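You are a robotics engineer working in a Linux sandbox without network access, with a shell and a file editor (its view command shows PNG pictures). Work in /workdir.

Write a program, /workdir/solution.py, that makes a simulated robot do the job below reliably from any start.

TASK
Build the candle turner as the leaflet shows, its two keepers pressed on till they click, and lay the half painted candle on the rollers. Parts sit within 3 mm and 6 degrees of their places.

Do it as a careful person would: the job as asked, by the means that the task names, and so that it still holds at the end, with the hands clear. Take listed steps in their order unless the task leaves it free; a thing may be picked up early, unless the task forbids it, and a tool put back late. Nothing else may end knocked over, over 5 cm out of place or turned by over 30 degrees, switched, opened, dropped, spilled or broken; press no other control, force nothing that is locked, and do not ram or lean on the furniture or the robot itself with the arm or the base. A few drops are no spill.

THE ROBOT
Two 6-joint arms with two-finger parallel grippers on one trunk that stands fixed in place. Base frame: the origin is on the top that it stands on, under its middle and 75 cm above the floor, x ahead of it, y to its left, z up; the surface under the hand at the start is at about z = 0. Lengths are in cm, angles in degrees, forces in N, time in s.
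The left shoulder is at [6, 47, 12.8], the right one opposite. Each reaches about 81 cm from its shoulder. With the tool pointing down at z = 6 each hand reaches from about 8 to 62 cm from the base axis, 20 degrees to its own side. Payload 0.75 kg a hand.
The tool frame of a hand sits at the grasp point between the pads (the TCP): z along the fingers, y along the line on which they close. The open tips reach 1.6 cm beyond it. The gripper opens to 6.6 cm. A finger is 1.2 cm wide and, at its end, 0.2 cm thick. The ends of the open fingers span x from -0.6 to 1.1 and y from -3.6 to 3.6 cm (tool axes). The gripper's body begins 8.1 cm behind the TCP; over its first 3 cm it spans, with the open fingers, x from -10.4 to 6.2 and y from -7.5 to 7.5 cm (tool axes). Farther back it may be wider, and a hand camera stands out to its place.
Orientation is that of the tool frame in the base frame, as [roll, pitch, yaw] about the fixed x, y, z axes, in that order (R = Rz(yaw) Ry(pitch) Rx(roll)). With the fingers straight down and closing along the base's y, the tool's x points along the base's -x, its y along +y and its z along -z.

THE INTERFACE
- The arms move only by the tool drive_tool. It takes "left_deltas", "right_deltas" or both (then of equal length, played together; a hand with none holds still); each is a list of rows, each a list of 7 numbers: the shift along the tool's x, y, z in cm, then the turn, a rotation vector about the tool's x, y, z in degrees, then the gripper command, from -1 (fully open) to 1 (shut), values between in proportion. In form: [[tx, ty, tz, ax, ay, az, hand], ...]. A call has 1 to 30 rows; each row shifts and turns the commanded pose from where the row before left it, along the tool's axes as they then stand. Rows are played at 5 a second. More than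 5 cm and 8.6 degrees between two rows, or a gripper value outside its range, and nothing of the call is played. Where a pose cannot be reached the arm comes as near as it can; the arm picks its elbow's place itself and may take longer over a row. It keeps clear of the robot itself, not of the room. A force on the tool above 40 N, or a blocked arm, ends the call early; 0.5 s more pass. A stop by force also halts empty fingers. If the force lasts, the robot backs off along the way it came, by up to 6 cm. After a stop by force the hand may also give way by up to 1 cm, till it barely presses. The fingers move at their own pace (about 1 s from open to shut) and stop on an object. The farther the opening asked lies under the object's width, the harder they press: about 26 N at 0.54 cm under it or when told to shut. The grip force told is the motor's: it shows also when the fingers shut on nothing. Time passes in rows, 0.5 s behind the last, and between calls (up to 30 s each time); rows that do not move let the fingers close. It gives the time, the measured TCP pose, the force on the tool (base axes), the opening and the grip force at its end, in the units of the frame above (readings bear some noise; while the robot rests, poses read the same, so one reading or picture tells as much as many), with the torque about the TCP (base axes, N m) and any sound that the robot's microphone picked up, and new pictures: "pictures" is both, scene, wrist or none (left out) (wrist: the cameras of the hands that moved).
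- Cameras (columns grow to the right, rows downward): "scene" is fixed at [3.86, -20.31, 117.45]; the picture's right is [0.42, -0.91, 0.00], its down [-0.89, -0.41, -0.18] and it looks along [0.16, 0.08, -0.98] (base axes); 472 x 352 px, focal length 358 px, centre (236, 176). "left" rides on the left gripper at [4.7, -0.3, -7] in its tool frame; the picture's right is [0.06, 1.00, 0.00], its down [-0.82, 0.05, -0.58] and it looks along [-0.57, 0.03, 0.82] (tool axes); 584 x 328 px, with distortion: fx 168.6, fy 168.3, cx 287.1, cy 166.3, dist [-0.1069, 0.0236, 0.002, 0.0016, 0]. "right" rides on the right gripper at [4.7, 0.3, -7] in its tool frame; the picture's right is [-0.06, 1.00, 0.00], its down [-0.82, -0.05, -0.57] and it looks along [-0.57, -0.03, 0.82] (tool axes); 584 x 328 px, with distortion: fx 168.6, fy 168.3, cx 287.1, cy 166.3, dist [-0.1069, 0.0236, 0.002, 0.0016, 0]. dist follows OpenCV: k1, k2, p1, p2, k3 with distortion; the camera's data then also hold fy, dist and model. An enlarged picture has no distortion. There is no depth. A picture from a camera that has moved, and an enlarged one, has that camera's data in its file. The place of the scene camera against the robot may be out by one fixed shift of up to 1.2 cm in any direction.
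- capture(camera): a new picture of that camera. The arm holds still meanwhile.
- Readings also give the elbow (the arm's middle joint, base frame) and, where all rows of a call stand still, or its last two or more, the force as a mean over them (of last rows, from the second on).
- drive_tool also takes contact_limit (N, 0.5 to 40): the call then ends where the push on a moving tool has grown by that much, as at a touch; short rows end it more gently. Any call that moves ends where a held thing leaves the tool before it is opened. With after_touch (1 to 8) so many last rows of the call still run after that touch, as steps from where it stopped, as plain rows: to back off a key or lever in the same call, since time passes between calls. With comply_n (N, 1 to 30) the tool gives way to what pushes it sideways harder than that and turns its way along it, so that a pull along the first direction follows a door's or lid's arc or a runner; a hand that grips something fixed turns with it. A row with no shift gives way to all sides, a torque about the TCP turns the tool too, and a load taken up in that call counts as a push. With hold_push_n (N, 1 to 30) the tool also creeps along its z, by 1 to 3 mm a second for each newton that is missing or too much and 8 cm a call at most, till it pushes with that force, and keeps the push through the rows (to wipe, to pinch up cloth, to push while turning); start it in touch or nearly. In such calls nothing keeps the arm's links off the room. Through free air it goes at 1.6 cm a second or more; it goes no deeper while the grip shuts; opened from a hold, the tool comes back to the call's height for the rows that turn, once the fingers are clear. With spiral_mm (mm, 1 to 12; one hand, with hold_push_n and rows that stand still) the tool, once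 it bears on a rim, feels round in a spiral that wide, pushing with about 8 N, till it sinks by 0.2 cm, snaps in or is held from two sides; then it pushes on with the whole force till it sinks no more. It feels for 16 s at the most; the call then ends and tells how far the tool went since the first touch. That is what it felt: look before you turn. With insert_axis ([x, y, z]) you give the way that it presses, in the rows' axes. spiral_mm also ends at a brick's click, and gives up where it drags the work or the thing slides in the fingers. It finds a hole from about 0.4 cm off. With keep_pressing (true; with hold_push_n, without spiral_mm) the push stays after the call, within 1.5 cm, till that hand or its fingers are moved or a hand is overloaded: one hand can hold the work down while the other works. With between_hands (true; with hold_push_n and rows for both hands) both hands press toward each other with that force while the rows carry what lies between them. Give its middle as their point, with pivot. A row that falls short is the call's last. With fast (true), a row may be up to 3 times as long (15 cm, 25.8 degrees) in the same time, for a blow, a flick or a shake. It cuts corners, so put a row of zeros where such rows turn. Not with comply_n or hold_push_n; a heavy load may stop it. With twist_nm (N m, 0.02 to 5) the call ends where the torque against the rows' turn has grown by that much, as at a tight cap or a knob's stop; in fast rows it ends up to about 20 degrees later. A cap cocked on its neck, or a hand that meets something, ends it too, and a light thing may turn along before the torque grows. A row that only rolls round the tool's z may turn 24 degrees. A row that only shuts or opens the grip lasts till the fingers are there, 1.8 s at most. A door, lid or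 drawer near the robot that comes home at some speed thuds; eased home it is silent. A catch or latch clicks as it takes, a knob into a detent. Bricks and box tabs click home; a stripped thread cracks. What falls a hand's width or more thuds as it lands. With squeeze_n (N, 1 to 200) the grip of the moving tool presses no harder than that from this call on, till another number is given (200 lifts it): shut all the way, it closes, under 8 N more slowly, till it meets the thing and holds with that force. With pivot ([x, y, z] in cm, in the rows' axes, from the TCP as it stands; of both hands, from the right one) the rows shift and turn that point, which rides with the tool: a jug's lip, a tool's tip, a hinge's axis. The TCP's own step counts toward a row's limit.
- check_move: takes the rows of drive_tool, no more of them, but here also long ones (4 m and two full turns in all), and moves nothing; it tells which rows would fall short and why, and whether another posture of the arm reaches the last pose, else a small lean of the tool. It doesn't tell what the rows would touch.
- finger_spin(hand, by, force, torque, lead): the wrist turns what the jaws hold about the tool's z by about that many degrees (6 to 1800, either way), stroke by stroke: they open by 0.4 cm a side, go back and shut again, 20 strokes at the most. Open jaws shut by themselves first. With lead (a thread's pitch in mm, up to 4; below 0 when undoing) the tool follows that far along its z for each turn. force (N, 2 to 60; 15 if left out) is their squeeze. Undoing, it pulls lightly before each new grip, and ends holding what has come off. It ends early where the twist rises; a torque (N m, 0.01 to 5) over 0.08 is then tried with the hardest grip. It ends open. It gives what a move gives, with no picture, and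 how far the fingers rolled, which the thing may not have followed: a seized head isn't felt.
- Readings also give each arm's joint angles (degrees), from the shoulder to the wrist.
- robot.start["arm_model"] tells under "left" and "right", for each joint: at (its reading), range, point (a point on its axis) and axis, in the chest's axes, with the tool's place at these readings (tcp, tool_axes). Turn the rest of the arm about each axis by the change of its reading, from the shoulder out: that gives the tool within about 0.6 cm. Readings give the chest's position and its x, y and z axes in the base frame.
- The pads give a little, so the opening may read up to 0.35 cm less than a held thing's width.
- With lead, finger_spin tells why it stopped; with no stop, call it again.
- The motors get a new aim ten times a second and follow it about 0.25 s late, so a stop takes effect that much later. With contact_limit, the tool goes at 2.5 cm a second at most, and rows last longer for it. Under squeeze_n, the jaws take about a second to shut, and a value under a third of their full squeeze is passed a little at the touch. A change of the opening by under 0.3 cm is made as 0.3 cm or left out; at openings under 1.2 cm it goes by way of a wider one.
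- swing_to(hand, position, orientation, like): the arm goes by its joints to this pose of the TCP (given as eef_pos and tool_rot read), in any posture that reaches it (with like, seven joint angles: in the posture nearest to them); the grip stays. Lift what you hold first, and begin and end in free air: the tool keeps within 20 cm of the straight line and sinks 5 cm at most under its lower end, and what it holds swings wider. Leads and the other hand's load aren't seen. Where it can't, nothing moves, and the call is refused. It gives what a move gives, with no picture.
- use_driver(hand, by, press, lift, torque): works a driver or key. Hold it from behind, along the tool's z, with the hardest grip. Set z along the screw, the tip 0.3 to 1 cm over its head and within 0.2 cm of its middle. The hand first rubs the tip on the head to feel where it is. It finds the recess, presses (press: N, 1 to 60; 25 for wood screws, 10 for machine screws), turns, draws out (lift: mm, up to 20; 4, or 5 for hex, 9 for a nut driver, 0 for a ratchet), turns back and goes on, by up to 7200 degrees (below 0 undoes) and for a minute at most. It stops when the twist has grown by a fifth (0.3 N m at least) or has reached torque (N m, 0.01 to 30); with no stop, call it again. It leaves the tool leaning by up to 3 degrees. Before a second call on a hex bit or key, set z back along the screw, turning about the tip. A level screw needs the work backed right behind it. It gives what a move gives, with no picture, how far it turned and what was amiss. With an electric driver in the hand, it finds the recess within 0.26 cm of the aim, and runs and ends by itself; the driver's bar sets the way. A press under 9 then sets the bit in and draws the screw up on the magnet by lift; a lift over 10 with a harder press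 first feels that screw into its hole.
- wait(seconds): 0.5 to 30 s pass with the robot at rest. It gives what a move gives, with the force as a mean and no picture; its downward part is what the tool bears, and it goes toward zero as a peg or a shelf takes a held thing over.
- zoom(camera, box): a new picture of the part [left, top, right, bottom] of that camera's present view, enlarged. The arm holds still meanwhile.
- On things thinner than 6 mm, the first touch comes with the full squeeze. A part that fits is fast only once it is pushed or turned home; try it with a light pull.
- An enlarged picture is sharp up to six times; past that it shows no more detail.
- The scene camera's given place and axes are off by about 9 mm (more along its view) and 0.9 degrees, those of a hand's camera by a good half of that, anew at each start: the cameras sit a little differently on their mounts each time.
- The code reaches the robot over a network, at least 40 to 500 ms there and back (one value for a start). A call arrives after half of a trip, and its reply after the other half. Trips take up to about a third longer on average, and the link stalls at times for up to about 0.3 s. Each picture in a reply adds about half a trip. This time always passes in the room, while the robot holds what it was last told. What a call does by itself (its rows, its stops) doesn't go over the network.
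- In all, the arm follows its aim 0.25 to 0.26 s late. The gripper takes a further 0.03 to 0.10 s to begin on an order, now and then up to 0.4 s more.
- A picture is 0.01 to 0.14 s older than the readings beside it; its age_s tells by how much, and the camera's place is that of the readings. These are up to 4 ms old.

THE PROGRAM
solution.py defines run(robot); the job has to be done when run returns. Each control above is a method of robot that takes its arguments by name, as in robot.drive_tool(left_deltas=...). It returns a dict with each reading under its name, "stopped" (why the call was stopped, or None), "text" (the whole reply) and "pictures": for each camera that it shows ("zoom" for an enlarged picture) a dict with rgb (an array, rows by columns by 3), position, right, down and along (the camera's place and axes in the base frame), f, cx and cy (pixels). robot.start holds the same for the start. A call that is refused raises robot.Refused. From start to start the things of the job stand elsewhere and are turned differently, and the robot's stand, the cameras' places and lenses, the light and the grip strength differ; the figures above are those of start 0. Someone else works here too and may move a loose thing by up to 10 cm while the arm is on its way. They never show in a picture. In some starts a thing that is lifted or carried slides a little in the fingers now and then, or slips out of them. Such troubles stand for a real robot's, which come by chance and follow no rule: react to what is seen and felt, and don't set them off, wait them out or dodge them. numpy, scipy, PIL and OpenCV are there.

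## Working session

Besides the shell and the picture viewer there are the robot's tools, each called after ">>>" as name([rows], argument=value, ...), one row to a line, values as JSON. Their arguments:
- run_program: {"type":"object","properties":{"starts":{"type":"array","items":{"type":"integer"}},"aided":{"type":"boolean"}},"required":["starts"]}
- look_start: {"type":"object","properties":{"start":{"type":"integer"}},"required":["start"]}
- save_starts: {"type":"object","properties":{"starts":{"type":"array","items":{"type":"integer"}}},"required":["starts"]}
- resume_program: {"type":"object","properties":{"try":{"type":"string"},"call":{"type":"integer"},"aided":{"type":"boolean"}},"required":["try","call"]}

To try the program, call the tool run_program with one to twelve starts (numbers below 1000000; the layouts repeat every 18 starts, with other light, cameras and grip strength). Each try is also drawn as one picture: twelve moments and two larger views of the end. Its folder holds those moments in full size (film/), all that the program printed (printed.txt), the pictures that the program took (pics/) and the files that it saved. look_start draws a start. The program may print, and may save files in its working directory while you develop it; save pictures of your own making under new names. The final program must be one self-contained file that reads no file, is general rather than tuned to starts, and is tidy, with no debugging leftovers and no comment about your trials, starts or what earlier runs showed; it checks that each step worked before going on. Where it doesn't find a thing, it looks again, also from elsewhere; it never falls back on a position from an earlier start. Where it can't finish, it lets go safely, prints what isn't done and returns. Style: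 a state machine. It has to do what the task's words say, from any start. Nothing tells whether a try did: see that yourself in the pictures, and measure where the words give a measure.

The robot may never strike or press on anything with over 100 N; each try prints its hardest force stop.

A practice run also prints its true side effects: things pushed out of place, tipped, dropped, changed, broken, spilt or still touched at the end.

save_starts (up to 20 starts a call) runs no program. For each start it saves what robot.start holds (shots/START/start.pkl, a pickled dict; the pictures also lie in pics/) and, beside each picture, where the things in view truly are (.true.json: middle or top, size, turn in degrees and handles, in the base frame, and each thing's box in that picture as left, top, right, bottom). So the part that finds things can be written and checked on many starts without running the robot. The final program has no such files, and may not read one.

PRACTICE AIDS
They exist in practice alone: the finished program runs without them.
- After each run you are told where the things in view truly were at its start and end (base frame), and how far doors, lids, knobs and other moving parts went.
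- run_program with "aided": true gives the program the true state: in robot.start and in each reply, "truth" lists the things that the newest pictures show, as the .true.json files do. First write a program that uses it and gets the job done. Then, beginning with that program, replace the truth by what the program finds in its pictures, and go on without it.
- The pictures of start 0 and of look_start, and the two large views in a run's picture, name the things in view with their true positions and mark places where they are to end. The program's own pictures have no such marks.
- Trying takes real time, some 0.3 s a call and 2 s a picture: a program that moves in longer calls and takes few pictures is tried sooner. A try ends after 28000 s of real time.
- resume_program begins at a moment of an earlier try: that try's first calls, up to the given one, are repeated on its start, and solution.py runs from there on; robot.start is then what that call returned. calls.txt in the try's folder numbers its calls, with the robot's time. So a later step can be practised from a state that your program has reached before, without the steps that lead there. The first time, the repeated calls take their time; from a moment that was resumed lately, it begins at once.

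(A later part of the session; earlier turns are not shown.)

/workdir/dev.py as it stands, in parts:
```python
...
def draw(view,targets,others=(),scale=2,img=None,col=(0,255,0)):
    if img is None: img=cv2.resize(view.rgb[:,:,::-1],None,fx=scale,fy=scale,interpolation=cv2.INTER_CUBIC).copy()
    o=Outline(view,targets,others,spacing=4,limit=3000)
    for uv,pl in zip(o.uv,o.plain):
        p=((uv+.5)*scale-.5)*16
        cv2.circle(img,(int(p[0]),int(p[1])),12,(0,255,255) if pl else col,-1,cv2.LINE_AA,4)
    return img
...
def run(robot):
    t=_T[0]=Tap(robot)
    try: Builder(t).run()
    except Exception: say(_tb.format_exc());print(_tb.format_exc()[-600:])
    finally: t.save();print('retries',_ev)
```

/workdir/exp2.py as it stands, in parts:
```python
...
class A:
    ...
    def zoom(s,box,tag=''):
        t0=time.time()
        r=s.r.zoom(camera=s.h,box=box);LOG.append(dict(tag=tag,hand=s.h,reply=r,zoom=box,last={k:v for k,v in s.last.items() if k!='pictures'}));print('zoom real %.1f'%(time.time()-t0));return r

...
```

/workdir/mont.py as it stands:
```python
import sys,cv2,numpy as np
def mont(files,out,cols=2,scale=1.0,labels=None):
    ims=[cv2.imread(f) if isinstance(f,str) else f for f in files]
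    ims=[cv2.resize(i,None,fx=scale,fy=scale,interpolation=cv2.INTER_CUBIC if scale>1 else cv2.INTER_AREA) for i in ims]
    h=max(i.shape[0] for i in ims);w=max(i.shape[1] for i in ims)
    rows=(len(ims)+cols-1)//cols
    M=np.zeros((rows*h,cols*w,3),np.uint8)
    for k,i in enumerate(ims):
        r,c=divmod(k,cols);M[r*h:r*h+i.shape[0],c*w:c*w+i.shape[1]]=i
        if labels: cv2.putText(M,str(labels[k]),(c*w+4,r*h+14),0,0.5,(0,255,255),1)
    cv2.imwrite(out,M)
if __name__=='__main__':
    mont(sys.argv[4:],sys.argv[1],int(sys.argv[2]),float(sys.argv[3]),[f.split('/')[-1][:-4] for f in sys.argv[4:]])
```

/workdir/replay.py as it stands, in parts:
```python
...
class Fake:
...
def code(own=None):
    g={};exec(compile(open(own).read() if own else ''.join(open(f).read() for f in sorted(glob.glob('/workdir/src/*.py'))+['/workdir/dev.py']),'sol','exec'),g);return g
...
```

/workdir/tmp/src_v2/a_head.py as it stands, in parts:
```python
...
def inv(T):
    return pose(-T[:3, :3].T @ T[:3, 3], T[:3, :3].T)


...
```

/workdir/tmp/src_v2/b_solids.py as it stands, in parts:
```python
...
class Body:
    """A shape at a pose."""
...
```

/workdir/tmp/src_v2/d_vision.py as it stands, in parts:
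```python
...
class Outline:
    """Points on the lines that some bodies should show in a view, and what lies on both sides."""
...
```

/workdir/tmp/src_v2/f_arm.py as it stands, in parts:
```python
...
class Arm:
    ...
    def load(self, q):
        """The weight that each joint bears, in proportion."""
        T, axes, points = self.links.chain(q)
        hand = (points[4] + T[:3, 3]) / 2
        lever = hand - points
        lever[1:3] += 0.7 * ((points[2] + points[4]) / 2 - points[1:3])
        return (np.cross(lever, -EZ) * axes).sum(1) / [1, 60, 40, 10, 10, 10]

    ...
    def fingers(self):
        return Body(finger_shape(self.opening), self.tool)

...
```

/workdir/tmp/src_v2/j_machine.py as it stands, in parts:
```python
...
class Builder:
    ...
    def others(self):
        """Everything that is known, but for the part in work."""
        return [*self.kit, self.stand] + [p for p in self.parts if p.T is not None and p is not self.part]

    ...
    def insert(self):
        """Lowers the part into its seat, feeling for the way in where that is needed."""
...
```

```bash
cd /workdir; cat tr.sh; ls runs | tail -8; ./tr.sh 016_start2 "== prepare drive roller" 130
```

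```text
#!/bin/bash
# tr.sh RUN FROM_PATTERN [LINES]
grep -v " cal " runs/$1/trace.txt | grep -A${3:-25} -m1 -- "$2" | cut -c1-230 | sed 's/  */ /g; s/\[ /[/g; s/ \]/]/g'
014_start4
015_start0
015_start2
015_start4
016_start1
016_start2
016_start3
016_start4
 89 135 == prepare drive roller 
 89 135 plan right [-10.01 24.54 3.] r[-0. 0. -0.] tilt 23 w1.8 open 3.6 seat
 89 135 == approach drive roller 
 90 139 move r [-9.9 24.1 11.3] [0.13 0.25 0.07] [0.6 -0.5 0.] w6.58 [3. 6. 3.]
 91 139 refine 0.87 [-0.04 -0.13 0.] [0. 0. 0.2] [-10.05 24.41 3.] r[0. 0. 0.]
 92 141 move r [-10. 23.7 6.3] [0.02 -0.02 -0.39] [0. 0.1 -0.] w3.58 [-4. -9. -0.]
 93 141 refine 0.89 [-0.01 0.02 0.] [0. 0. -0.1] [-10.06 24.43 3.] r[0. 0. 0.]
 94 143 move r [-10. 23.7 4.2] [0.05 -0.04 0.02] [0.1 -0. -0.1] w3.58 [1. 3. 5.]
 94 143 == grasp drive roller 
 95 144 grip w1.67 32.8
 96 146 move r [-10.1 23.7 6.] [-0.05 -0. -0.39] [-0.2 0.2 0.2] w1.67 [2. 4. -7.]
 96 146 == bring drive roller 
 97 150 move r [0.4 -0.7 13.3] [-0.02 -0.02 -0.28] [-0.3 0.2 -0.1] w1.68 [10. 9. 0.]
 98 151 move r [0.5 -0.7 10.8] [0.09 -0.02 -0.22] [-0.2 -0.2 -0.1] w1.68 [1. 0. 4.]
 99 151 load 0.85 [-0.11 -0. 0.22] [-0.1 1.7 -0.1] vs target [0.1 0.12 3.06] [-1.9 -0.1 0.1]
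 99 151 base 0.85 [0. -0.01 -0.] [0. 0. 0.]
100 153 move r [0.3 -0.9 10.] [-0.09 0.02 -0.11] [-0.2 0.3 0.2] w1.68 [10. 8. -2.]
101 153 load 0.86 [0. 0. -0.] [0. -0. 0.] vs target [-0.07 -0.04 2.36] [-0.3 0.3 0.2]
101 153 base 0.88 [0.01 -0. -0.] [0. 0. 0.1]
102 154 move r [0.4 -1. 9.6] [0. -0.05 -0.07] [0.2 0.3 -0.1] w1.68 [2. 2. 4.]
102 154 == insert drive roller 
103 156 move r [0.5 -0.9 8.7] [0.07 0.03 0.06] [-0. -0. -0.3] w1.68 [2. 0. 3.]
104 157 move r [0.4 -1. 8.3] [0.01 -0.04 0.03] [-0.2 -0. -0.] w1.68 [2. 2. 3.]
105 158 move r [0.4 -1. 7.7] [0.04 -0.02 -0.01] [-0.1 -0. -0.] w1.68 [1. 1. 5.]
106 158 load 0.82 [-0.08 -0. -0.65] [-0. -7.6 -0.] vs target [0.07 -0.32 0.78] [7.4 0.1 0.1]
106 158 miss 0.32 0.66 7.4 fit 0.77
107 160 move r [0.4 -1.1 9.3] [-0.02 -0.1 -0.06] [-0.1 -0.1 0.2] w1.68 [1. 1. -8.]
107 160 == bring drive roller tries 1
108 162 move r [0.4 -0.7 13.6] [0.04 -0.04 -0.15] [0.1 -0.1 -0.2] w1.68 [-9. -7. -4.]
109 163 move r [0.4 -0.7 10.4] [0.04 -0.06 -0.11] [-0.1 0.1 -0.2] w1.68 [1. 1. 3.]
110 163 load 0.79 [0. -0. -0.] [0. 0. 0.] vs target [0.03 -0.13 3.34] [-0.1 0.1 -0.2]
110 163 base 0.90 [0.01 -0.01 0.] [0. -0. 0.]
111 165 move r [0.3 -0.7 9.4] [-0.09 0.01 -0.06] [-0.1 0.1 -0.3] w1.68 [2. 2. 3.]
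112 165 load 0.80 [0. -0. -0.] [0. 0. 0.] vs target [-0.06 -0.04 2.41] [-0.1 0.1 -0.3]
112 165 base 0.90 [0.01 -0.01 -0.] [0. 0. 0.]
113 166 move r [0.3 -0.7 9.] [-0.08 -0.02 -0.09] [-0.1 0.2 -0.] w1.68 [1. 2. 4.]
113 166 == insert drive roller tries 1
114 168 move r [0.5 -0.6 8.3] [0.09 0.1 0.2] [0.3 -0.4 0.4] w1.68 [1. 2. 5.]
115 169 move r [0.5 -0.5 7.9] [0.06 0.22 0.23] [0.3 -0.1 0.1] w1.68 [2. 1. 5.]
116 171 move r [0.5 -0.4 7.5] [0.08 0.28 0.39] [0.6 -0.1 0.1] w1.68 [3. 3. 12.]
117 171 load 0.83 [-0.07 0.01 0.35] [0. 0.3 0.1] vs target [0.06 0.4 0.17] [0.3 -0.2 -0.]
117 171 miss 0.40 0.16 0.3 fit 0.83
118 173 move r [0.5 -0.5 9.5] [0.04 -0. -0.11] [-0.3 0.3 -0.1] w1.68 [-0. 1. -7.]
118 173 == bring drive roller tries 2
119 174 move r [0.5 -0.7 12.7] [0.1 0.16 0.18] [0.4 -0.5 0.1] w1.68 [10. 10. -1.]
120 175 move r [0.4 -0.9 10.8] [-0.05 -0.06 -0.05] [-0.2 -0. 0.4] w1.68 [1. 0. 3.]
121 175 load 0.82 [-0. -0. 0.] [0. 0. 0.] vs target [-0.06 -0.13 3.42] [-0.2 0. 0.3]
121 175 base 0.90 [0.01 -0.02 -0.] [0. 0. 0.]
122 177 move r [0.3 -0.9 9.8] [-0.09 -0.02 0.01] [0.1 -0. 0.1] w1.68 [1. 2. 3.]
123 177 load 0.82 [0. -0. 0.] [0. 0. 0.] vs target [-0.07 -0.1 2.48] [0. -0. 0.]
123 177 base 0.87 [0.01 -0.02 -0.] [0. 0. 0.]
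124 178 move r [0.3 -0.9 9.2] [-0.09 -0.05 -0.13] [-0.3 0.3 0.1] w1.68 [-2. -2. 2.]
124 178 == insert drive roller tries 2
125 180 move r [0.5 -0.8 8.5] [0.06 0.1 0.13] [-0.1 0.2 0.2] w1.68 [1. 0. 3.]
126 181 move r [0.5 -0.8 7.9] [0.06 0.09 -0.07] [-0. 0.1 -0.1] w1.68 [2. 3. 3.]
127 182 move r [0.5 -0.7 7.5] [0.08 0.12 0.12] [0.2 -0.1 -0.1] w1.68 [1. 1. 4.]
128 182 load 0.83 [0. 0.01 0.] [0. -0. 0.] vs target [0.09 0.04 0.18] [0.1 -0.1 -0.2]
128 182 miss 0.09 0.18 0.2 fit 0.82
129 184 grip w3.38 0.1
130 186 move r [0.6 -1. 10.5] [0.17 -0.23 -0.06] [-0.1 -0.1 -0.3] w3.38 [1. 0. -6.]
131 188 move r [0.6 -1.1 12.9] [-0.01 -0.11 -0.01] [0.3 -0. 0.2] w6.58 [1. 1. -7.]
131 188 == check drive roller tries 2
132 188 base 0.83 [0.02 -0.02 0.] [0. 0. 0.]
132 188 miss 0.05 -0.02 0.2 fit 0.93
132 188 == choose drive roller tries 2
132 188 == prepare plain roller 
132 188 plan right [-3.94 24.05 3.] r[0. 0. 0.] tilt 23 w1.8 open 3.6 seat
132 188 == approach plain roller 
133 191 move r [-4. 20.9 11.1] [-0.07 -0.04 -0.08] [-0.2 -0.1 -0.1] w6.58 [-11. -17. -4.]
134 191 refine 0.91 [-0.02 -0.08 -0.] [-0. -0. -0.1] [-3.96 23.97 3.] r[0. 0. 0.]
135 193 move r [-3.9 20.8 6.5] [0.08 -0.06 -0.18] [0. 0.1 0.2] w3.58 [2. 3. 4.]
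136 193 refine 0.80 [-0. -0.02 0.] [0.1 0. -0.2] [-3.96 23.95 3.] r[0. 0. 0.]
137 194 move r [-3.8 20.7 4.2] [0.12 -0.06 -0.01] [0.1 -0.1 -0.3] w3.58 [2. 3. 4.]
137 194 == grasp plain roller 
138 196 grip w1.66 32.9
139 198 move r [-4.1 20.7 5.9] [-0.06 -0.01 -0.28] [-0.1 0. -0.] w1.66 [1. 2. -6.]
139 198 == bring plain roller 
140 201 move r [2.5 -3.4 11.6] [-0.06 -0.15 -0.29] [-0.3 0.1 -0.2] w1.66 [11. 8. -1.]
141 202 move r [2.6 -3.4 10.7] [0. -0.12 -0.05] [0.1 0.1 0.1] w1.66 [1. 1. 4.]
142 202 load 0.62 [-0.12 -0.03 0.06] [-0.1 -0.4 -0.2] vs target [0.07 -0.04 3.45] [0.5 0.2 0.2]
142 202 base 0.97 [0.01 -0.02 -0.] [0. -0. 0.1]
143 204 move r [2.8 -3.4 9.7] [0.18 -0.03 -0.05] [0.2 0.1 -0.2] w1.66 [2. 1. 4.]
144 204 load 0.58 [-0. -0.01 0.] [-0. 0. -0.] vs target [0.2 -0.1 2.45] [0.2 0.1 -0.2]
144 204 base 0.97 [0.01 -0.02 0.] [0. -0. 0.1]
145 205 move r [2.5 -3.4 9.2] [-0.03 0.02 -0.04] [-0. -0.1 -0.] w1.66 [1. 1. 3.]
145 205 == insert plain roller 
146 207 move r [2.6 -3.4 8.3] [0.05 -0.02 0.04] [-0.1 0.1 0.3] w1.66 [0. 1. 4.]
147 208 move r [2.7 -3.4 8.] [0.08 -0.03 0.08] [-0.1 0. 0.] w1.66 [3. 1. 4.]
148 209 move r [2.7 -3.4 7.9] [0.14 0.06 0.29] [0.1 -0.2 0.1] w1.66 [1. 0. 6.]
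149 209 load 0.56 [0.13 0.02 -0.52] [0.5 -9.4 -0.7] vs target [0.05 -0.5 1.61] [9.4 -0.9 0.6]
149 209 miss 0.50 1.61 9.5 fit 0.44
150 211 move r [2.6 -3.4 8.3] [-0.05 0.05 -0.23] [-0.1 -0.2 0.1] w1.67 [-1. 0. -8.]
150 211 == bring plain roller tries 1
151 212 move r [2.5 -2.9 12.7] [-0.08 0.07 -0.14] [-0.2 -0.1 -0.1] w1.67 [-8. -7. -4.]
152 214 move r [2.6 -3. 10.2] [0. -0. -0.11] [-0. -0.1 0.1] w1.66 [1. 1. 3.]
153 214 load 0.74 [-0.13 0.02 0.4] [1.1 9.6 -0.1] vs target [-0.04 0.31 2.47] [-9.6 -1.1 0.1]
153 214 base 0.96 [0.02 -0.03 0.] [0. 0. -0.]
154 216 move r [2.7 -3.6 9.3] [0.02 -0.12 -0.32] [-0.3 0.2 -0.2] w1.67 [11. 8. -3.]
155 216 load 0.54 [-0. -0. 0.] [-0. 0. -0.] vs target [0.05 -0.18 2.16] [-0.3 0.2 -0.2]
155 216 base 0.98 [0.02 -0.02 0.] [0. 0. -0.1]
156 218 move r [2.6 -3.5 8.9] [-0.03 -0.06 -0.17] [0. -0. -0.3] w1.67 [4. 2. 1.]
156 218 == insert plain roller tries 1
157 219 move r [2.6 -3.4 8.1] [-0.03 0.06 -0.03] [-0.2 0.1 0.2] w1.67 [1. -0. 3.]
158 220 move r [2.7 -3.4 7.8] [0.03 0.06 0.12] [-0.1 -0.2 0.5] w1.67 [1. -0. 5.]
159 222 move r [2.7 -3.3 7.8] [0.07 0.12 0.3] [0.1 -0.3 0.5] w1.67 [2. -0. 8.]
160 222 load 0.58 [0.2 0.01 -0.45] [0.2 -9.7 -0.8] vs target [0.02 -0.48 1.57] [9.9 -0.9 0.8]
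160 222 miss 0.48 1.57 9.9 fit 0.46
161 223 move r [2.7 -3.4 8.2] [-0.07 -0.01 -0.3] [-0.3 0.1 -0.1] w1.67 [-1. -0. -7.]
161 223 == bring plain roller tries 2
162 225 move r [2.6 -2.8 12.4] [-0.07 0.11 -0.26] [0.1 0.2 -0.2] w1.67 [-9. -8. -3.]
163 226 move r [2.7 -2.9 10.2] [0.01 0. 0.06] [-0.1 -0.1 0.2] w1.66 [1. 1. 5.]
164 226 load 0.81 [-0.48 0.01 -0.19] [0.8 -2.2 0.1] vs target [0.01 0.33 3.92] [2. -1. -0.2]
164 226 base 0.95 [0.01 -0.01 0.] [0. 0. 0.]
165 228 move r [2.6 -3.2 8.9] [-0.04 0.07 -0.03] [-0. -0. 0.2] w1.66 [-9. -8. -1.]
166 228 load 0.73 [0.19 -0.01 0.53] [-0.6 3.2 0.4] vs target [-0.04 -0.02 1.71] [-3.3 0.7 0.]
166 228 base 0.94 [0.01 -0.01 0.] [0. 0. -0.]
167 230 move r [2.6 -3.3 8.7] [-0.06 0.07 -0.28] [-0.4 0.1 0.2] w1.67 [11. 8. -1.]
167 230 == insert plain roller tries 2
168 232 move r [2.6 -3.3 7.9] [-0.01 0.07 -0.07] [0.3 -0.1 0.3] w1.66 [1. 2. 4.]
169 233 move r [2.7 -3.4 7.7] [0. -0.03 0.08] [0.2 -0.3 0.4] w1.66 [-1. -0. 7.]
170 234 move r [2.7 -3.4 7.6] [0.01 -0.03 0.26] [0.2 -0.3 0.5] w1.66 [-2. -1. 8.]
171 234 load 0.66 [-0.08 0.01 -0.13] [0.5 -5.7 -0.9] vs target [-0.06 -0.15 1.15] [5.9 -1. 1.]
171 234 miss 0.16 1.15 5.9 fit 0.61
172 236 move r [2.7 -3.4 8.8] [0.01 -0. -0.] [-0.2 -0.2 0.2] w1.67 [1. 0. -8.]
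172 236 == bring plain roller tries 3
173 237 move r [2.7 -3.4 11.6] [0.05 -0.1 -0.22] [-0.1 0.2 -0.2] w1.67 [-9. -7. -3.]
174 238 move r [2.7 -3.3 10.2] [0.04 -0.04 -0.11] [0.1 -0.2 0.2] w1.67 [2. 2. 4.]
175 238 load 0.88 [0.02 0.03 -0.03] [0.1 1.7 0.2] vs target [0.01 -0.09 3.29] [-1.6 -0.2 0.1]
175 238 base 0.94 [0.01 -0.01 0.] [0. 0. 0.]
176 239 move r [2.7 -3.3 9.2] [-0. 0.02 -0.08] [-0.1 0. 0.2] w1.67 [2. 1. 4.]
177 239 load 0.72 [0.15 0.02 0.15] [0.1 3.1 0.1] vs target [-0.07 -0.13 2.03] [-3.3 0. 0.3]
```

```bash
cd /workdir; ls runs/016_start2 | head -150 | tr '\n' ' '; python3 mont.py tmp/m.png 2 1.0 runs/016_start2/ov142_load.jpg runs/016_start2/ov144_load.jpg runs/016_start2/ov149_load.jpg runs/016_start2/ov175_load.jpg
```

```text
calls.txt film film.png log.pkl ov023_refine.jpg ov025_refine.jpg ov031_load.jpg ov033_load.jpg ov040_load.jpg ov054_refine.jpg ov056_refine.jpg ov062_load.jpg ov070_refine.jpg ov072_refine.jpg ov078_load.jpg ov080_load.jpg ov085_load.jpg ov091_refine.jpg ov093_refine.jpg ov099_load.jpg ov101_load.jpg ov106_load.jpg ov110_load.jpg ov112_load.jpg ov117_load.jpg ov121_load.jpg ov123_load.jpg ov128_load.jpg ov134_refine.jpg ov136_refine.jpg ov142_load.jpg ov144_load.jpg ov149_load.jpg ov153_load.jpg ov155_load.jpg ov160_load.jpg ov164_load.jpg ov166_load.jpg ov171_load.jpg ov175_load.jpg ov177_load.jpg ov182_load.jpg ov186_load.jpg ov188_load.jpg ov193_load.jpg ov199_refine.jpg ov201_refine.jpg ov206_load.jpg ov206_pins.jpg ov208_load.jpg ov223_refine.jpg ov225_refine.jpg ov230_refine.jpg ov232_refine.jpg ov238_load.jpg ov247_refine.jpg ov249_refine.jpg ov254_load.jpg ov254_pins.jpg ov256_load.jpg ov282_refine.jpg ov284_refine.jpg ov290_load.jpg ov292_load.jpg ov298_load.jpg ov302_load.jpg ov304_load.jpg ov311_load.jpg ov317_refine.jpg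 ov319_refine.jpg ov325_load.jpg ov327_load.jpg ov333_load.jpg ov339_refine.jpg ov341_refine.jpg ov347_load.jpg ov349_load.jpg ov352_load.jpg pics printed.txt solution.py trace.txt 
```

View /workdir/tmp/m.png

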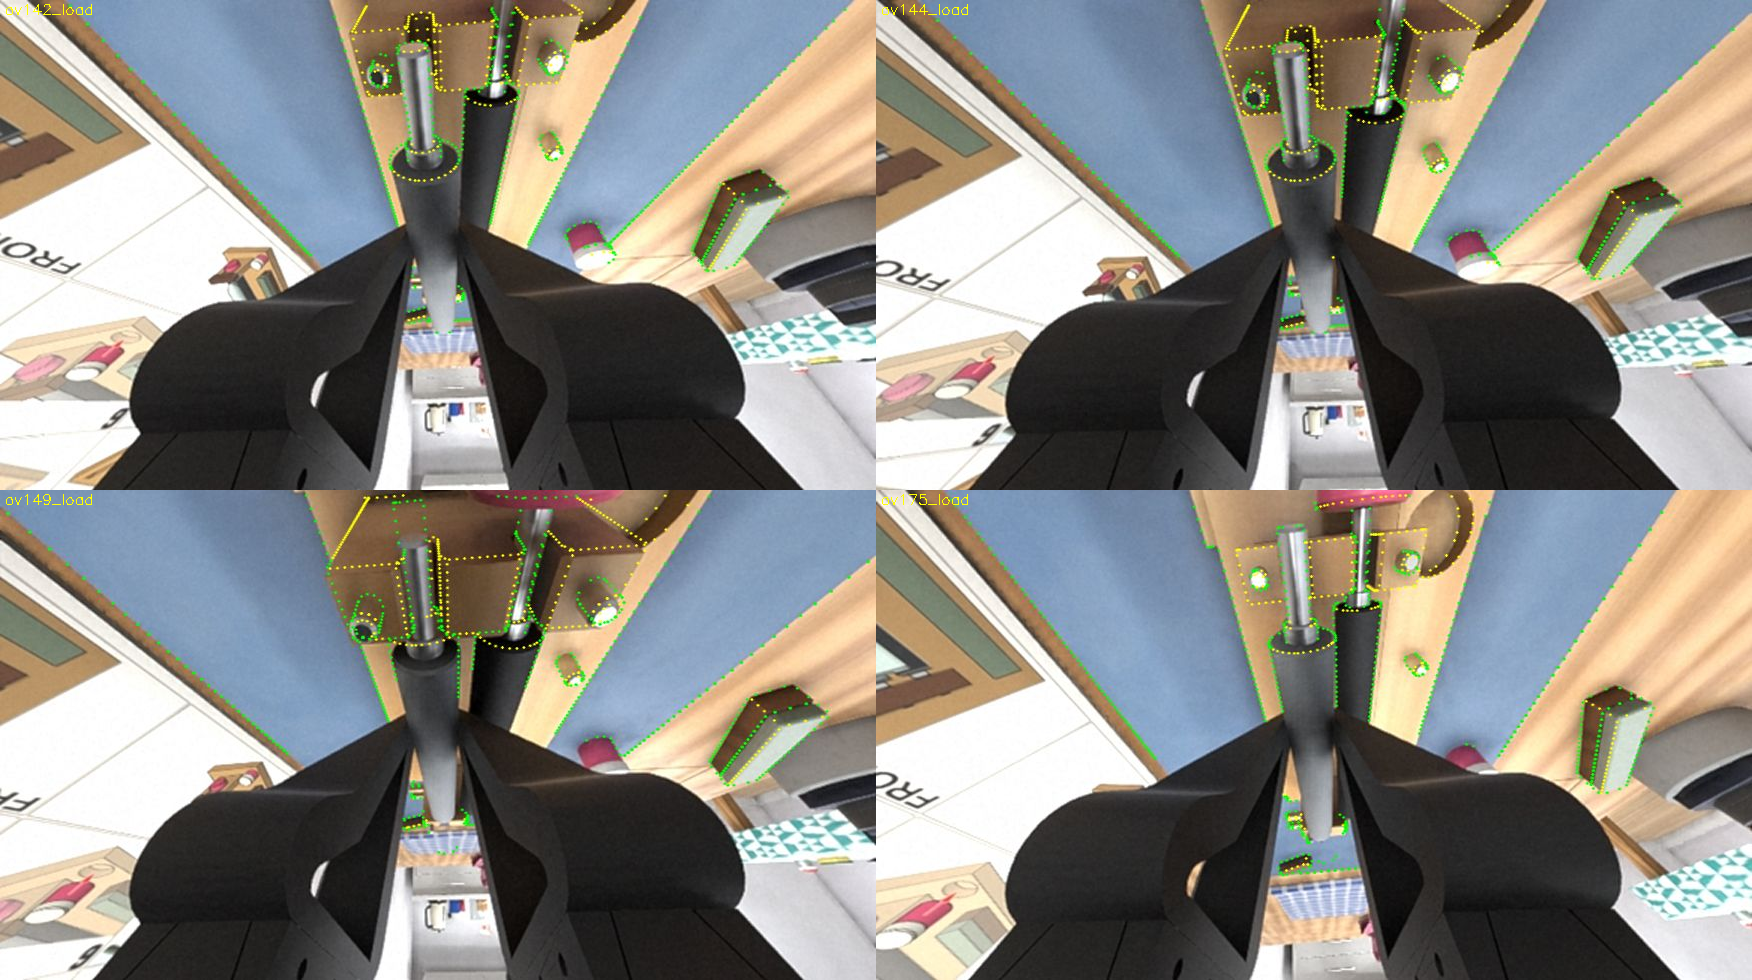

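```bash
cd /workdir; ls shots/2 shots/2/pics 2>/dev/null; f=$(find shots/2 -name "*scene*.true.json" | head -1); python3 -c "
import json,sys
d=json.load(open('$f'))
print(json.dumps(d)[:2500])"; sed -n 140,152p runs/016_start2/calls.txt | cut -c1-250
```

```text
shots/2:
pics
start.pkl

shots/2/pics:
000_left.json
000_left.png
000_left.true.json
000_right.json
000_right.png
000_right.true.json
000_scene.json
000_scene.png
000_scene.true.json
{"time_s": 0.0, "things": [{"name": "end post", "centre": [43.0, 6.0, 4.4], "size": [1.4, 5.6, 6.9], "yaw": -90.0, "tilt": 0, "foot_top_z": [0.9, 7.8], "box": [159, 160, 168, 174]}, {"name": "end post", "centre": [43.0, -29.0, 4.4], "size": [1.4, 5.6, 6.9], "yaw": -90.0, "tilt": 0, "foot_top_z": [0.9, 7.8], "box": [287, 108, 304, 128]}, {"name": "plain roller", "centre": [34.0, 12.5, 3.0], "size": [1.8, 1.8, 18.8], "yaw": -180.0, "tilt": 90, "foot_top_z": [2.1, 4.0], "box": [108, 188, 185, 217]}, {"name": "drive roller", "centre": [28.0, 12.1, 3.0], "size": [2.8, 2.8, 20.6], "yaw": 2.0, "tilt": 90, "foot_top_z": [1.6, 4.4], "box": [113, 205, 200, 242]}, {"name": "hand rest", "centre": [11.3, -2.5, 1.5], "size": [14.0, 2.2, 3.0], "yaw": 123.0, "tilt": 0, "foot_top_z": [0.0, 3.0], "box": [218, 245, 262, 301]}, {"name": "half painted candle", "centre": [34.0, -36.1, 2.8], "size": [2.2, 2.2, 14.2], "yaw": 0.0, "tilt": 90, "foot_top_z": [1.6, 4.0], "box": [307, 128, 361, 150]}, {"name": "lacquer pot", "centre": [26.0, -2.9, 2.7], "size": [3.2, 3.2, 3.6], "yaw": -64.0, "tilt": 0, "foot_top_z": [0.9, 4.5], "box": [213, 204, 227, 220]}, {"name": "axle keeper", "centre": [45.9, 19.6, 1.7], "size": [1.6, 5.8, 1.6], "yaw": 121.0, "tilt": 0, "foot_top_z": [0.9, 2.5], "box": [95, 159, 103, 167]}, {"name": "axle keeper", "centre": [41.4, -41.4,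 1.7], "size": [1.6, 5.8, 1.6], "yaw": 93.0, "tilt": 0, "foot_top_z": [0.9, 2.5], "box": [337, 96, 350, 119]}, {"name": "turner base", "centre": [38.0, -11.5, 2.6], "size": [22.4, 12.0, 3.4], "yaw": -90.0, "tilt": 0, "foot_top_z": [0.9, 4.3], "box": [190, 120, 288, 194]}, {"name": "turner kit board", "centre": [38.5, -11.5, 1.5], "size": [76.0, 34.0, 2.9], "yaw": -90.0, "tilt": 0, "foot_top_z": [0.0, 2.9], "box": [71, 71, 403, 275]}, {"name": "turner leaflet", "centre": [67.0, -11.5, 13.3], "size": [42.0, 19.3, 26.5], "yaw": -90.0, "tilt": 0, "foot_top_z": [0.0, 26.5], "box": [87, 0, 285, 112]}]}
140 201.2 s drive_tool
141 201.9 s drive_tool
142 202.0 s zoom
143 203.6 s drive_tool
144 203.7 s zoom
145 205.2 s drive_tool
146 206.7 s drive_tool
147 207.9 s drive_tool
148 209.0 s drive_tool
149 209.1 s zoom
150 210.6 s drive_tool
151 212.4 s drive_tool
152 213.6 s drive_tool
```

```bash
cd /workdir; cp solution.py tmp/sol_backup.py; cat > solution.py <<'EOF'
import numpy as np, cv2
def run(robot):
    r=robot.zoom(camera="scene",box=[190,110,290,185])
    for t in r['truth'] if isinstance(r['truth'],list) else r['truth']['things']:
        if 'roller' in t['name'] or 'post' in t['name']: print(t['name'],t['centre'],t['yaw'],t['tilt'],t['foot_top_z'])
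    from scipy.spatial.transform import Rotation as R
    # left hand looks from the side
    M=R.from_euler('z',-75,degrees=True).as_matrix()@np.diag([-1.,1,-1])@R.from_euler('y',-30,degrees=True).as_matrix()
    robot.swing_to(hand='left',position=[38,12,16],orientation=R.from_matrix(M).as_euler('xyz',degrees=True).tolist())
    r=robot.capture(camera='left')
    r=robot.zoom(camera='left',box=[200,80,400,200])
    r=robot.zoom(camera='right',box=[230,130,350,240])
EOF
```

```text
(no output)
```

>>> resume_program(try="016_start2", call=148, aided=true)

```text
start 2: the program ran to its end; ended at 211 s after 5 calls; force stops 0; side effects: turner roller plain is still touched; turner roller knob is still touched; picture: runs/017_start2/film.png
truly, at the start (base frame, cm): end post middle [43.0, 6.0, 4.4], turned -90.0 degrees; end post middle [43.0, -29.0, 4.4], turned -90.0 degrees; plain roller middle [34.0, 12.5, 3.0], turned -180.0 degrees; drive roller middle [28.0, 12.1, 3.0], turned 2.0 degrees; hand rest middle [11.3, -2.5, 1.5], turned 123.0 degrees; half painted candle middle [34.0, -36.1, 2.8], turned 0.0 degrees; lacquer pot middle [26.0, -2.9, 2.7], turned -64.0 degrees; axle keeper middle [45.9, 19.6, 1.7], turned 121.0 degrees; axle keeper middle [41.4, -41.4, 1.7], turned 93.0 degrees; turner base middle [38.0, -11.5, 2.6], turned -90.0 degrees; turner kit board middle [38.5, -11.5, 1.5], turned -90.0 degrees; turner leaflet middle [67.0, -11.5, 13.3], turned -90.0 degrees
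truly, at the end (base frame, cm): end post middle [39.5, -2.9, 5.0], turned 90.0 degrees; end post middle [39.6, -19.9, 5.0], turned -90.0 degrees; plain roller middle [40.7, -11.5, 7.2], turned -166.0 degrees; drive roller middle [38.4, -12.3, 6.6], turned 0.0 degrees; hand rest middle [11.3, -2.5, 1.5], turned 123.0 degrees; half painted candle middle [34.0, -36.1, 2.8], turned 0.0 degrees; lacquer pot middle [26.0, -2.9, 2.7], turned -64.0 degrees; axle keeper middle [45.9, 19.6, 1.7], turned 121.0 degrees; turner base middle [38.0, -11.5, 2.6], turned -90.0 degrees; turner kit board middle [38.5, -11.5, 1.5], turned -90.0 degrees; turner leaflet middle [67.0, -11.5, 13.3], turned -90.0 degrees; tea towel middle [42.1, 50.0, 0.3], its own corners [[53.6, 66.7, 0.1], [53.1, 66.5, 0.3], [53.2, 65.9, 0.4], [53.2, 65.4, 0.6]], 26% lying open
end post [39.5, -2.9, 5.0] 90.0 1 [1.5, 8.4]
end post [39.6, -19.9, 5.0] -90.0 1 [1.5, 8.4]
plain roller [40.7, -11.5, 7.2] -168.0 89 [6.2, 8.3]
drive roller [38.4, -12.3, 6.6] 0.0 90 [5.0, 8.2]
```

```bash
cd /workdir; ls runs/017_start2/pics | tail -12; cd runs/017_start2/pics; python3 ../../../mont.py /workdir/tmp/m.png 2 1.5 $(ls *.png | tail -4)
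```

```text
175_zoom.json
175_zoom.png
177_left.json
177_left.png
178_zoom.json
178_zoom.png
179_zoom.json
179_zoom.png
```

View /workdir/tmp/m.png

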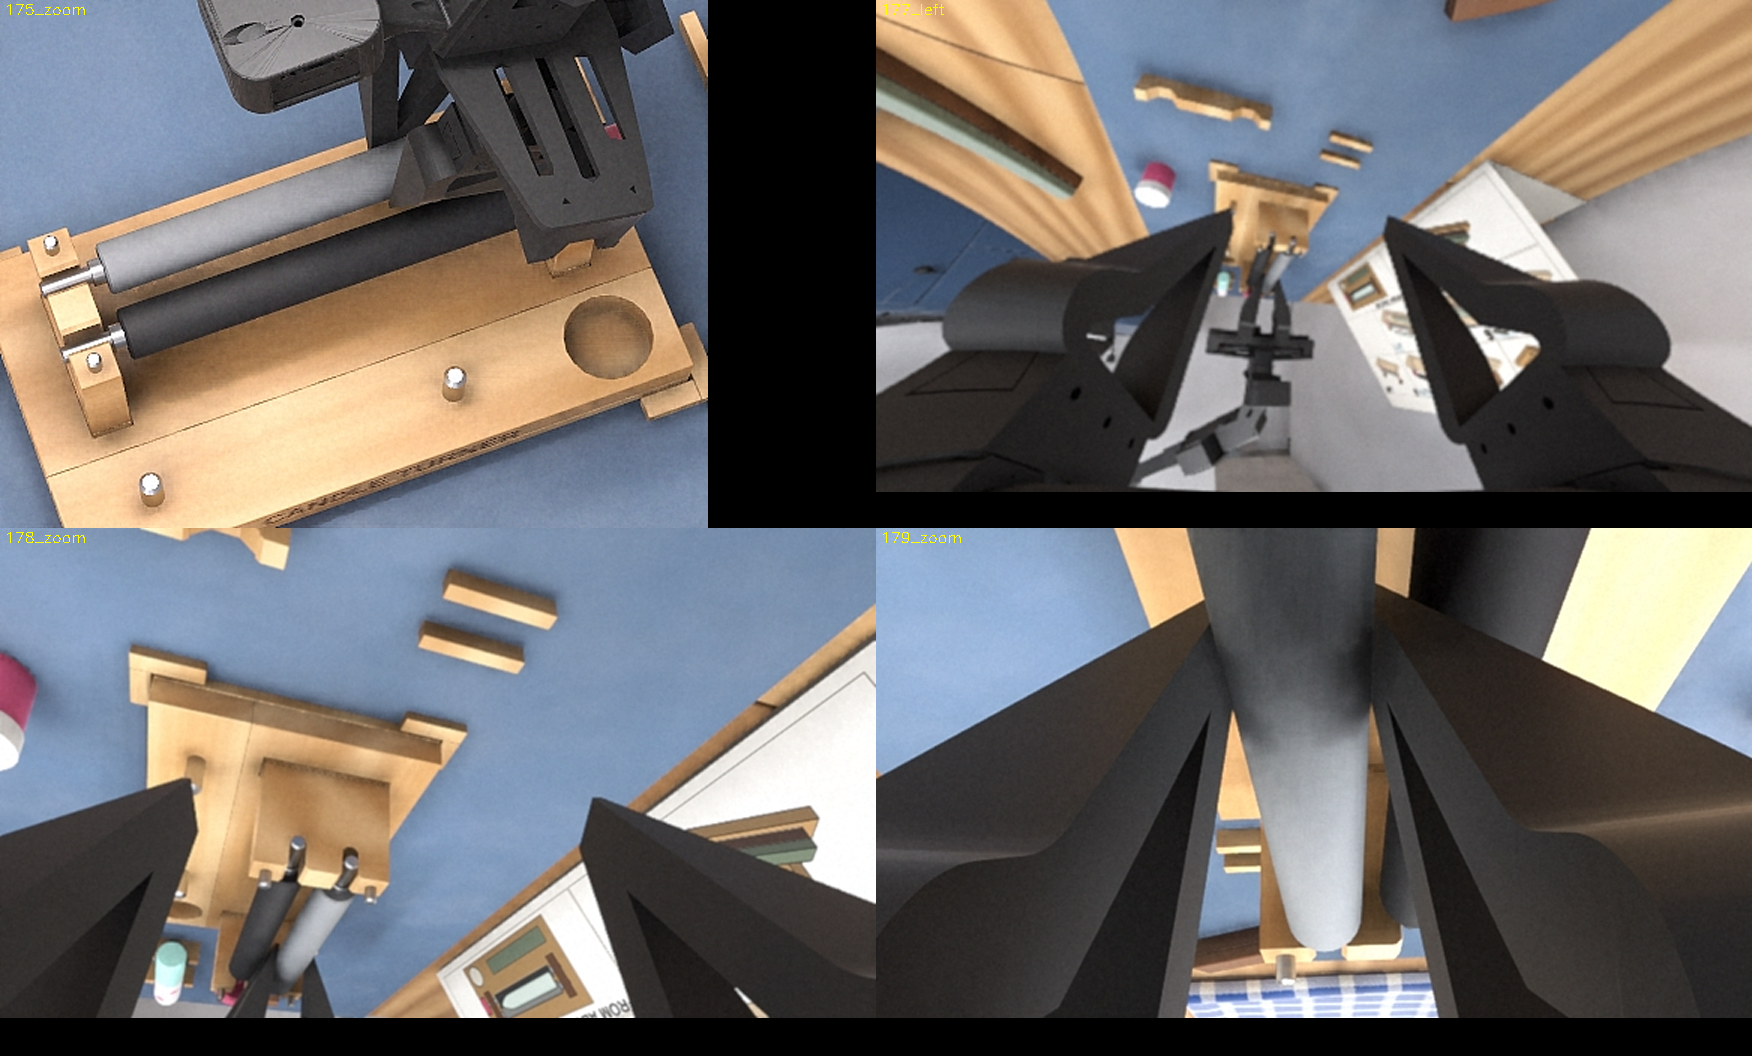

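```bash
cd /workdir; cp tmp/sol_backup.py solution.py; cat replay.py
```

```text
"""python3 replay.py RUN_DIR [upto]: replays a run's replies to the present code, in tmp/replay."""
import sys,os,glob,pickle,shutil,numpy as np
from PIL import Image
class End(BaseException): pass
class Fake:
    class Refused(Exception): pass
    def __init__(s,d,upto=10**9):
        s.d=os.path.abspath(d);s.log=pickle.load(open(d+'/log.pkl','rb'))[0];s.i=0;s.upto=upto;s.files=dict(zip([i for i,l in enumerate(s.log) if l[0]=='zoom'],sorted(glob.glob(s.d+'/pics/*_zoom.png'),key=lambda f:int(os.path.basename(f).split('_')[0]))));s.start=s.fill(0)
    def fill(s,i):
        r=dict(s.log[i][2]);r['pictures']={k:dict(p,rgb=np.array(Image.open(s.files[i] if i else '%s/pics/000_%s.png'%(s.d,k)).convert('RGB'))) for k,p in r['pictures'].items()};return r
    def __getattr__(s,name):
        def call(**k):
            s.i+=1
            if s.i>=min(len(s.log),s.upto) or s.log[s.i][0]!=name: raise End('call %d: %s'%(s.i,name))
            if isinstance(s.log[s.i][2],str): raise s.Refused(s.log[s.i][2])
            return s.fill(s.i)
        return call
def code(own=None):
    g={};exec(compile(open(own).read() if own else ''.join(open(f).read() for f in sorted(glob.glob('/workdir/src/*.py'))+['/workdir/dev.py']),'sol','exec'),g);return g
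if __name__=='__main__':
    r=Fake(sys.argv[1],int(sys.argv[2]) if len(sys.argv)>2 else 10**9);g=code()
    shutil.rmtree('/workdir/tmp/replay',ignore_errors=True);os.makedirs('/workdir/tmp/replay');os.chdir('/workdir/tmp/replay')
    try: g['run'](r)
    except End as e: print('ended',e)
```

```bash
cd /workdir; sed -i "s/    try: Builder(t).run()/    try: _last['b']=Builder(t);_last['b'].run()/" dev.py
cat > tmp/at.py <<'EOF'
import sys,os,shutil,pickle
sys.path.insert(0,'/workdir')
import replay,numpy as np,cv2
def state(run,upto,own=None):
    r=replay.Fake('/workdir/runs/'+run,upto+1);g=replay.code(own);g['SNAP']=False
    os.makedirs('/workdir/tmp/replay',exist_ok=True);os.chdir('/workdir/tmp/replay')
    try: g['run'](r)
    except replay.End as e: pass
    os.chdir('/workdir')
    return g,g['_last']['b'],g['_last']['view']
EOF
cat > tmp/t10.py <<'EOF'
from at import *
import time;t=time.time()
g,b,v=state('016_start2',144);globals().update(g);print(time.time()-t)
tool=v.T@inv(b.arm.mount);load=Body(b.part.shape,tool@b.hold.grip)
img=draw(v,[load],b.others()+[Body(v.fingers.shape,tool)],scale=4)
cv2.imwrite('tmp/m.png',img[0:1000,800:1500])
o=Outline(v,[load],b.others()+[Body(v.fingers.shape,tool)]);print(len(o),np.unique(o.source[:,1],return_counts=True))
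print(v.rgb[120:230:10,284])
pickle.dump((v.rgb,v.T,v.f,v.c,tool,b.hold.grip,b.arm.opening),open('tmp/v144.pkl','wb'))
EOF
python3 tmp/t10.py
```

```text
retries ['drive roller:bring', 'drive roller:bring']
21.213518619537354
75 (array([0., 1., 2.]), array([28, 16, 31]))
[[ 66  65  67]
 [ 51  51  51]
 [ 50  53  54]
 [ 56  57  58]
 [ 67  69  71]
 [ 82  83  86]
 [102 107 108]
 [143 146 148]
 [147 152 156]
 [111  92  76]
 [169 134 103]]
```

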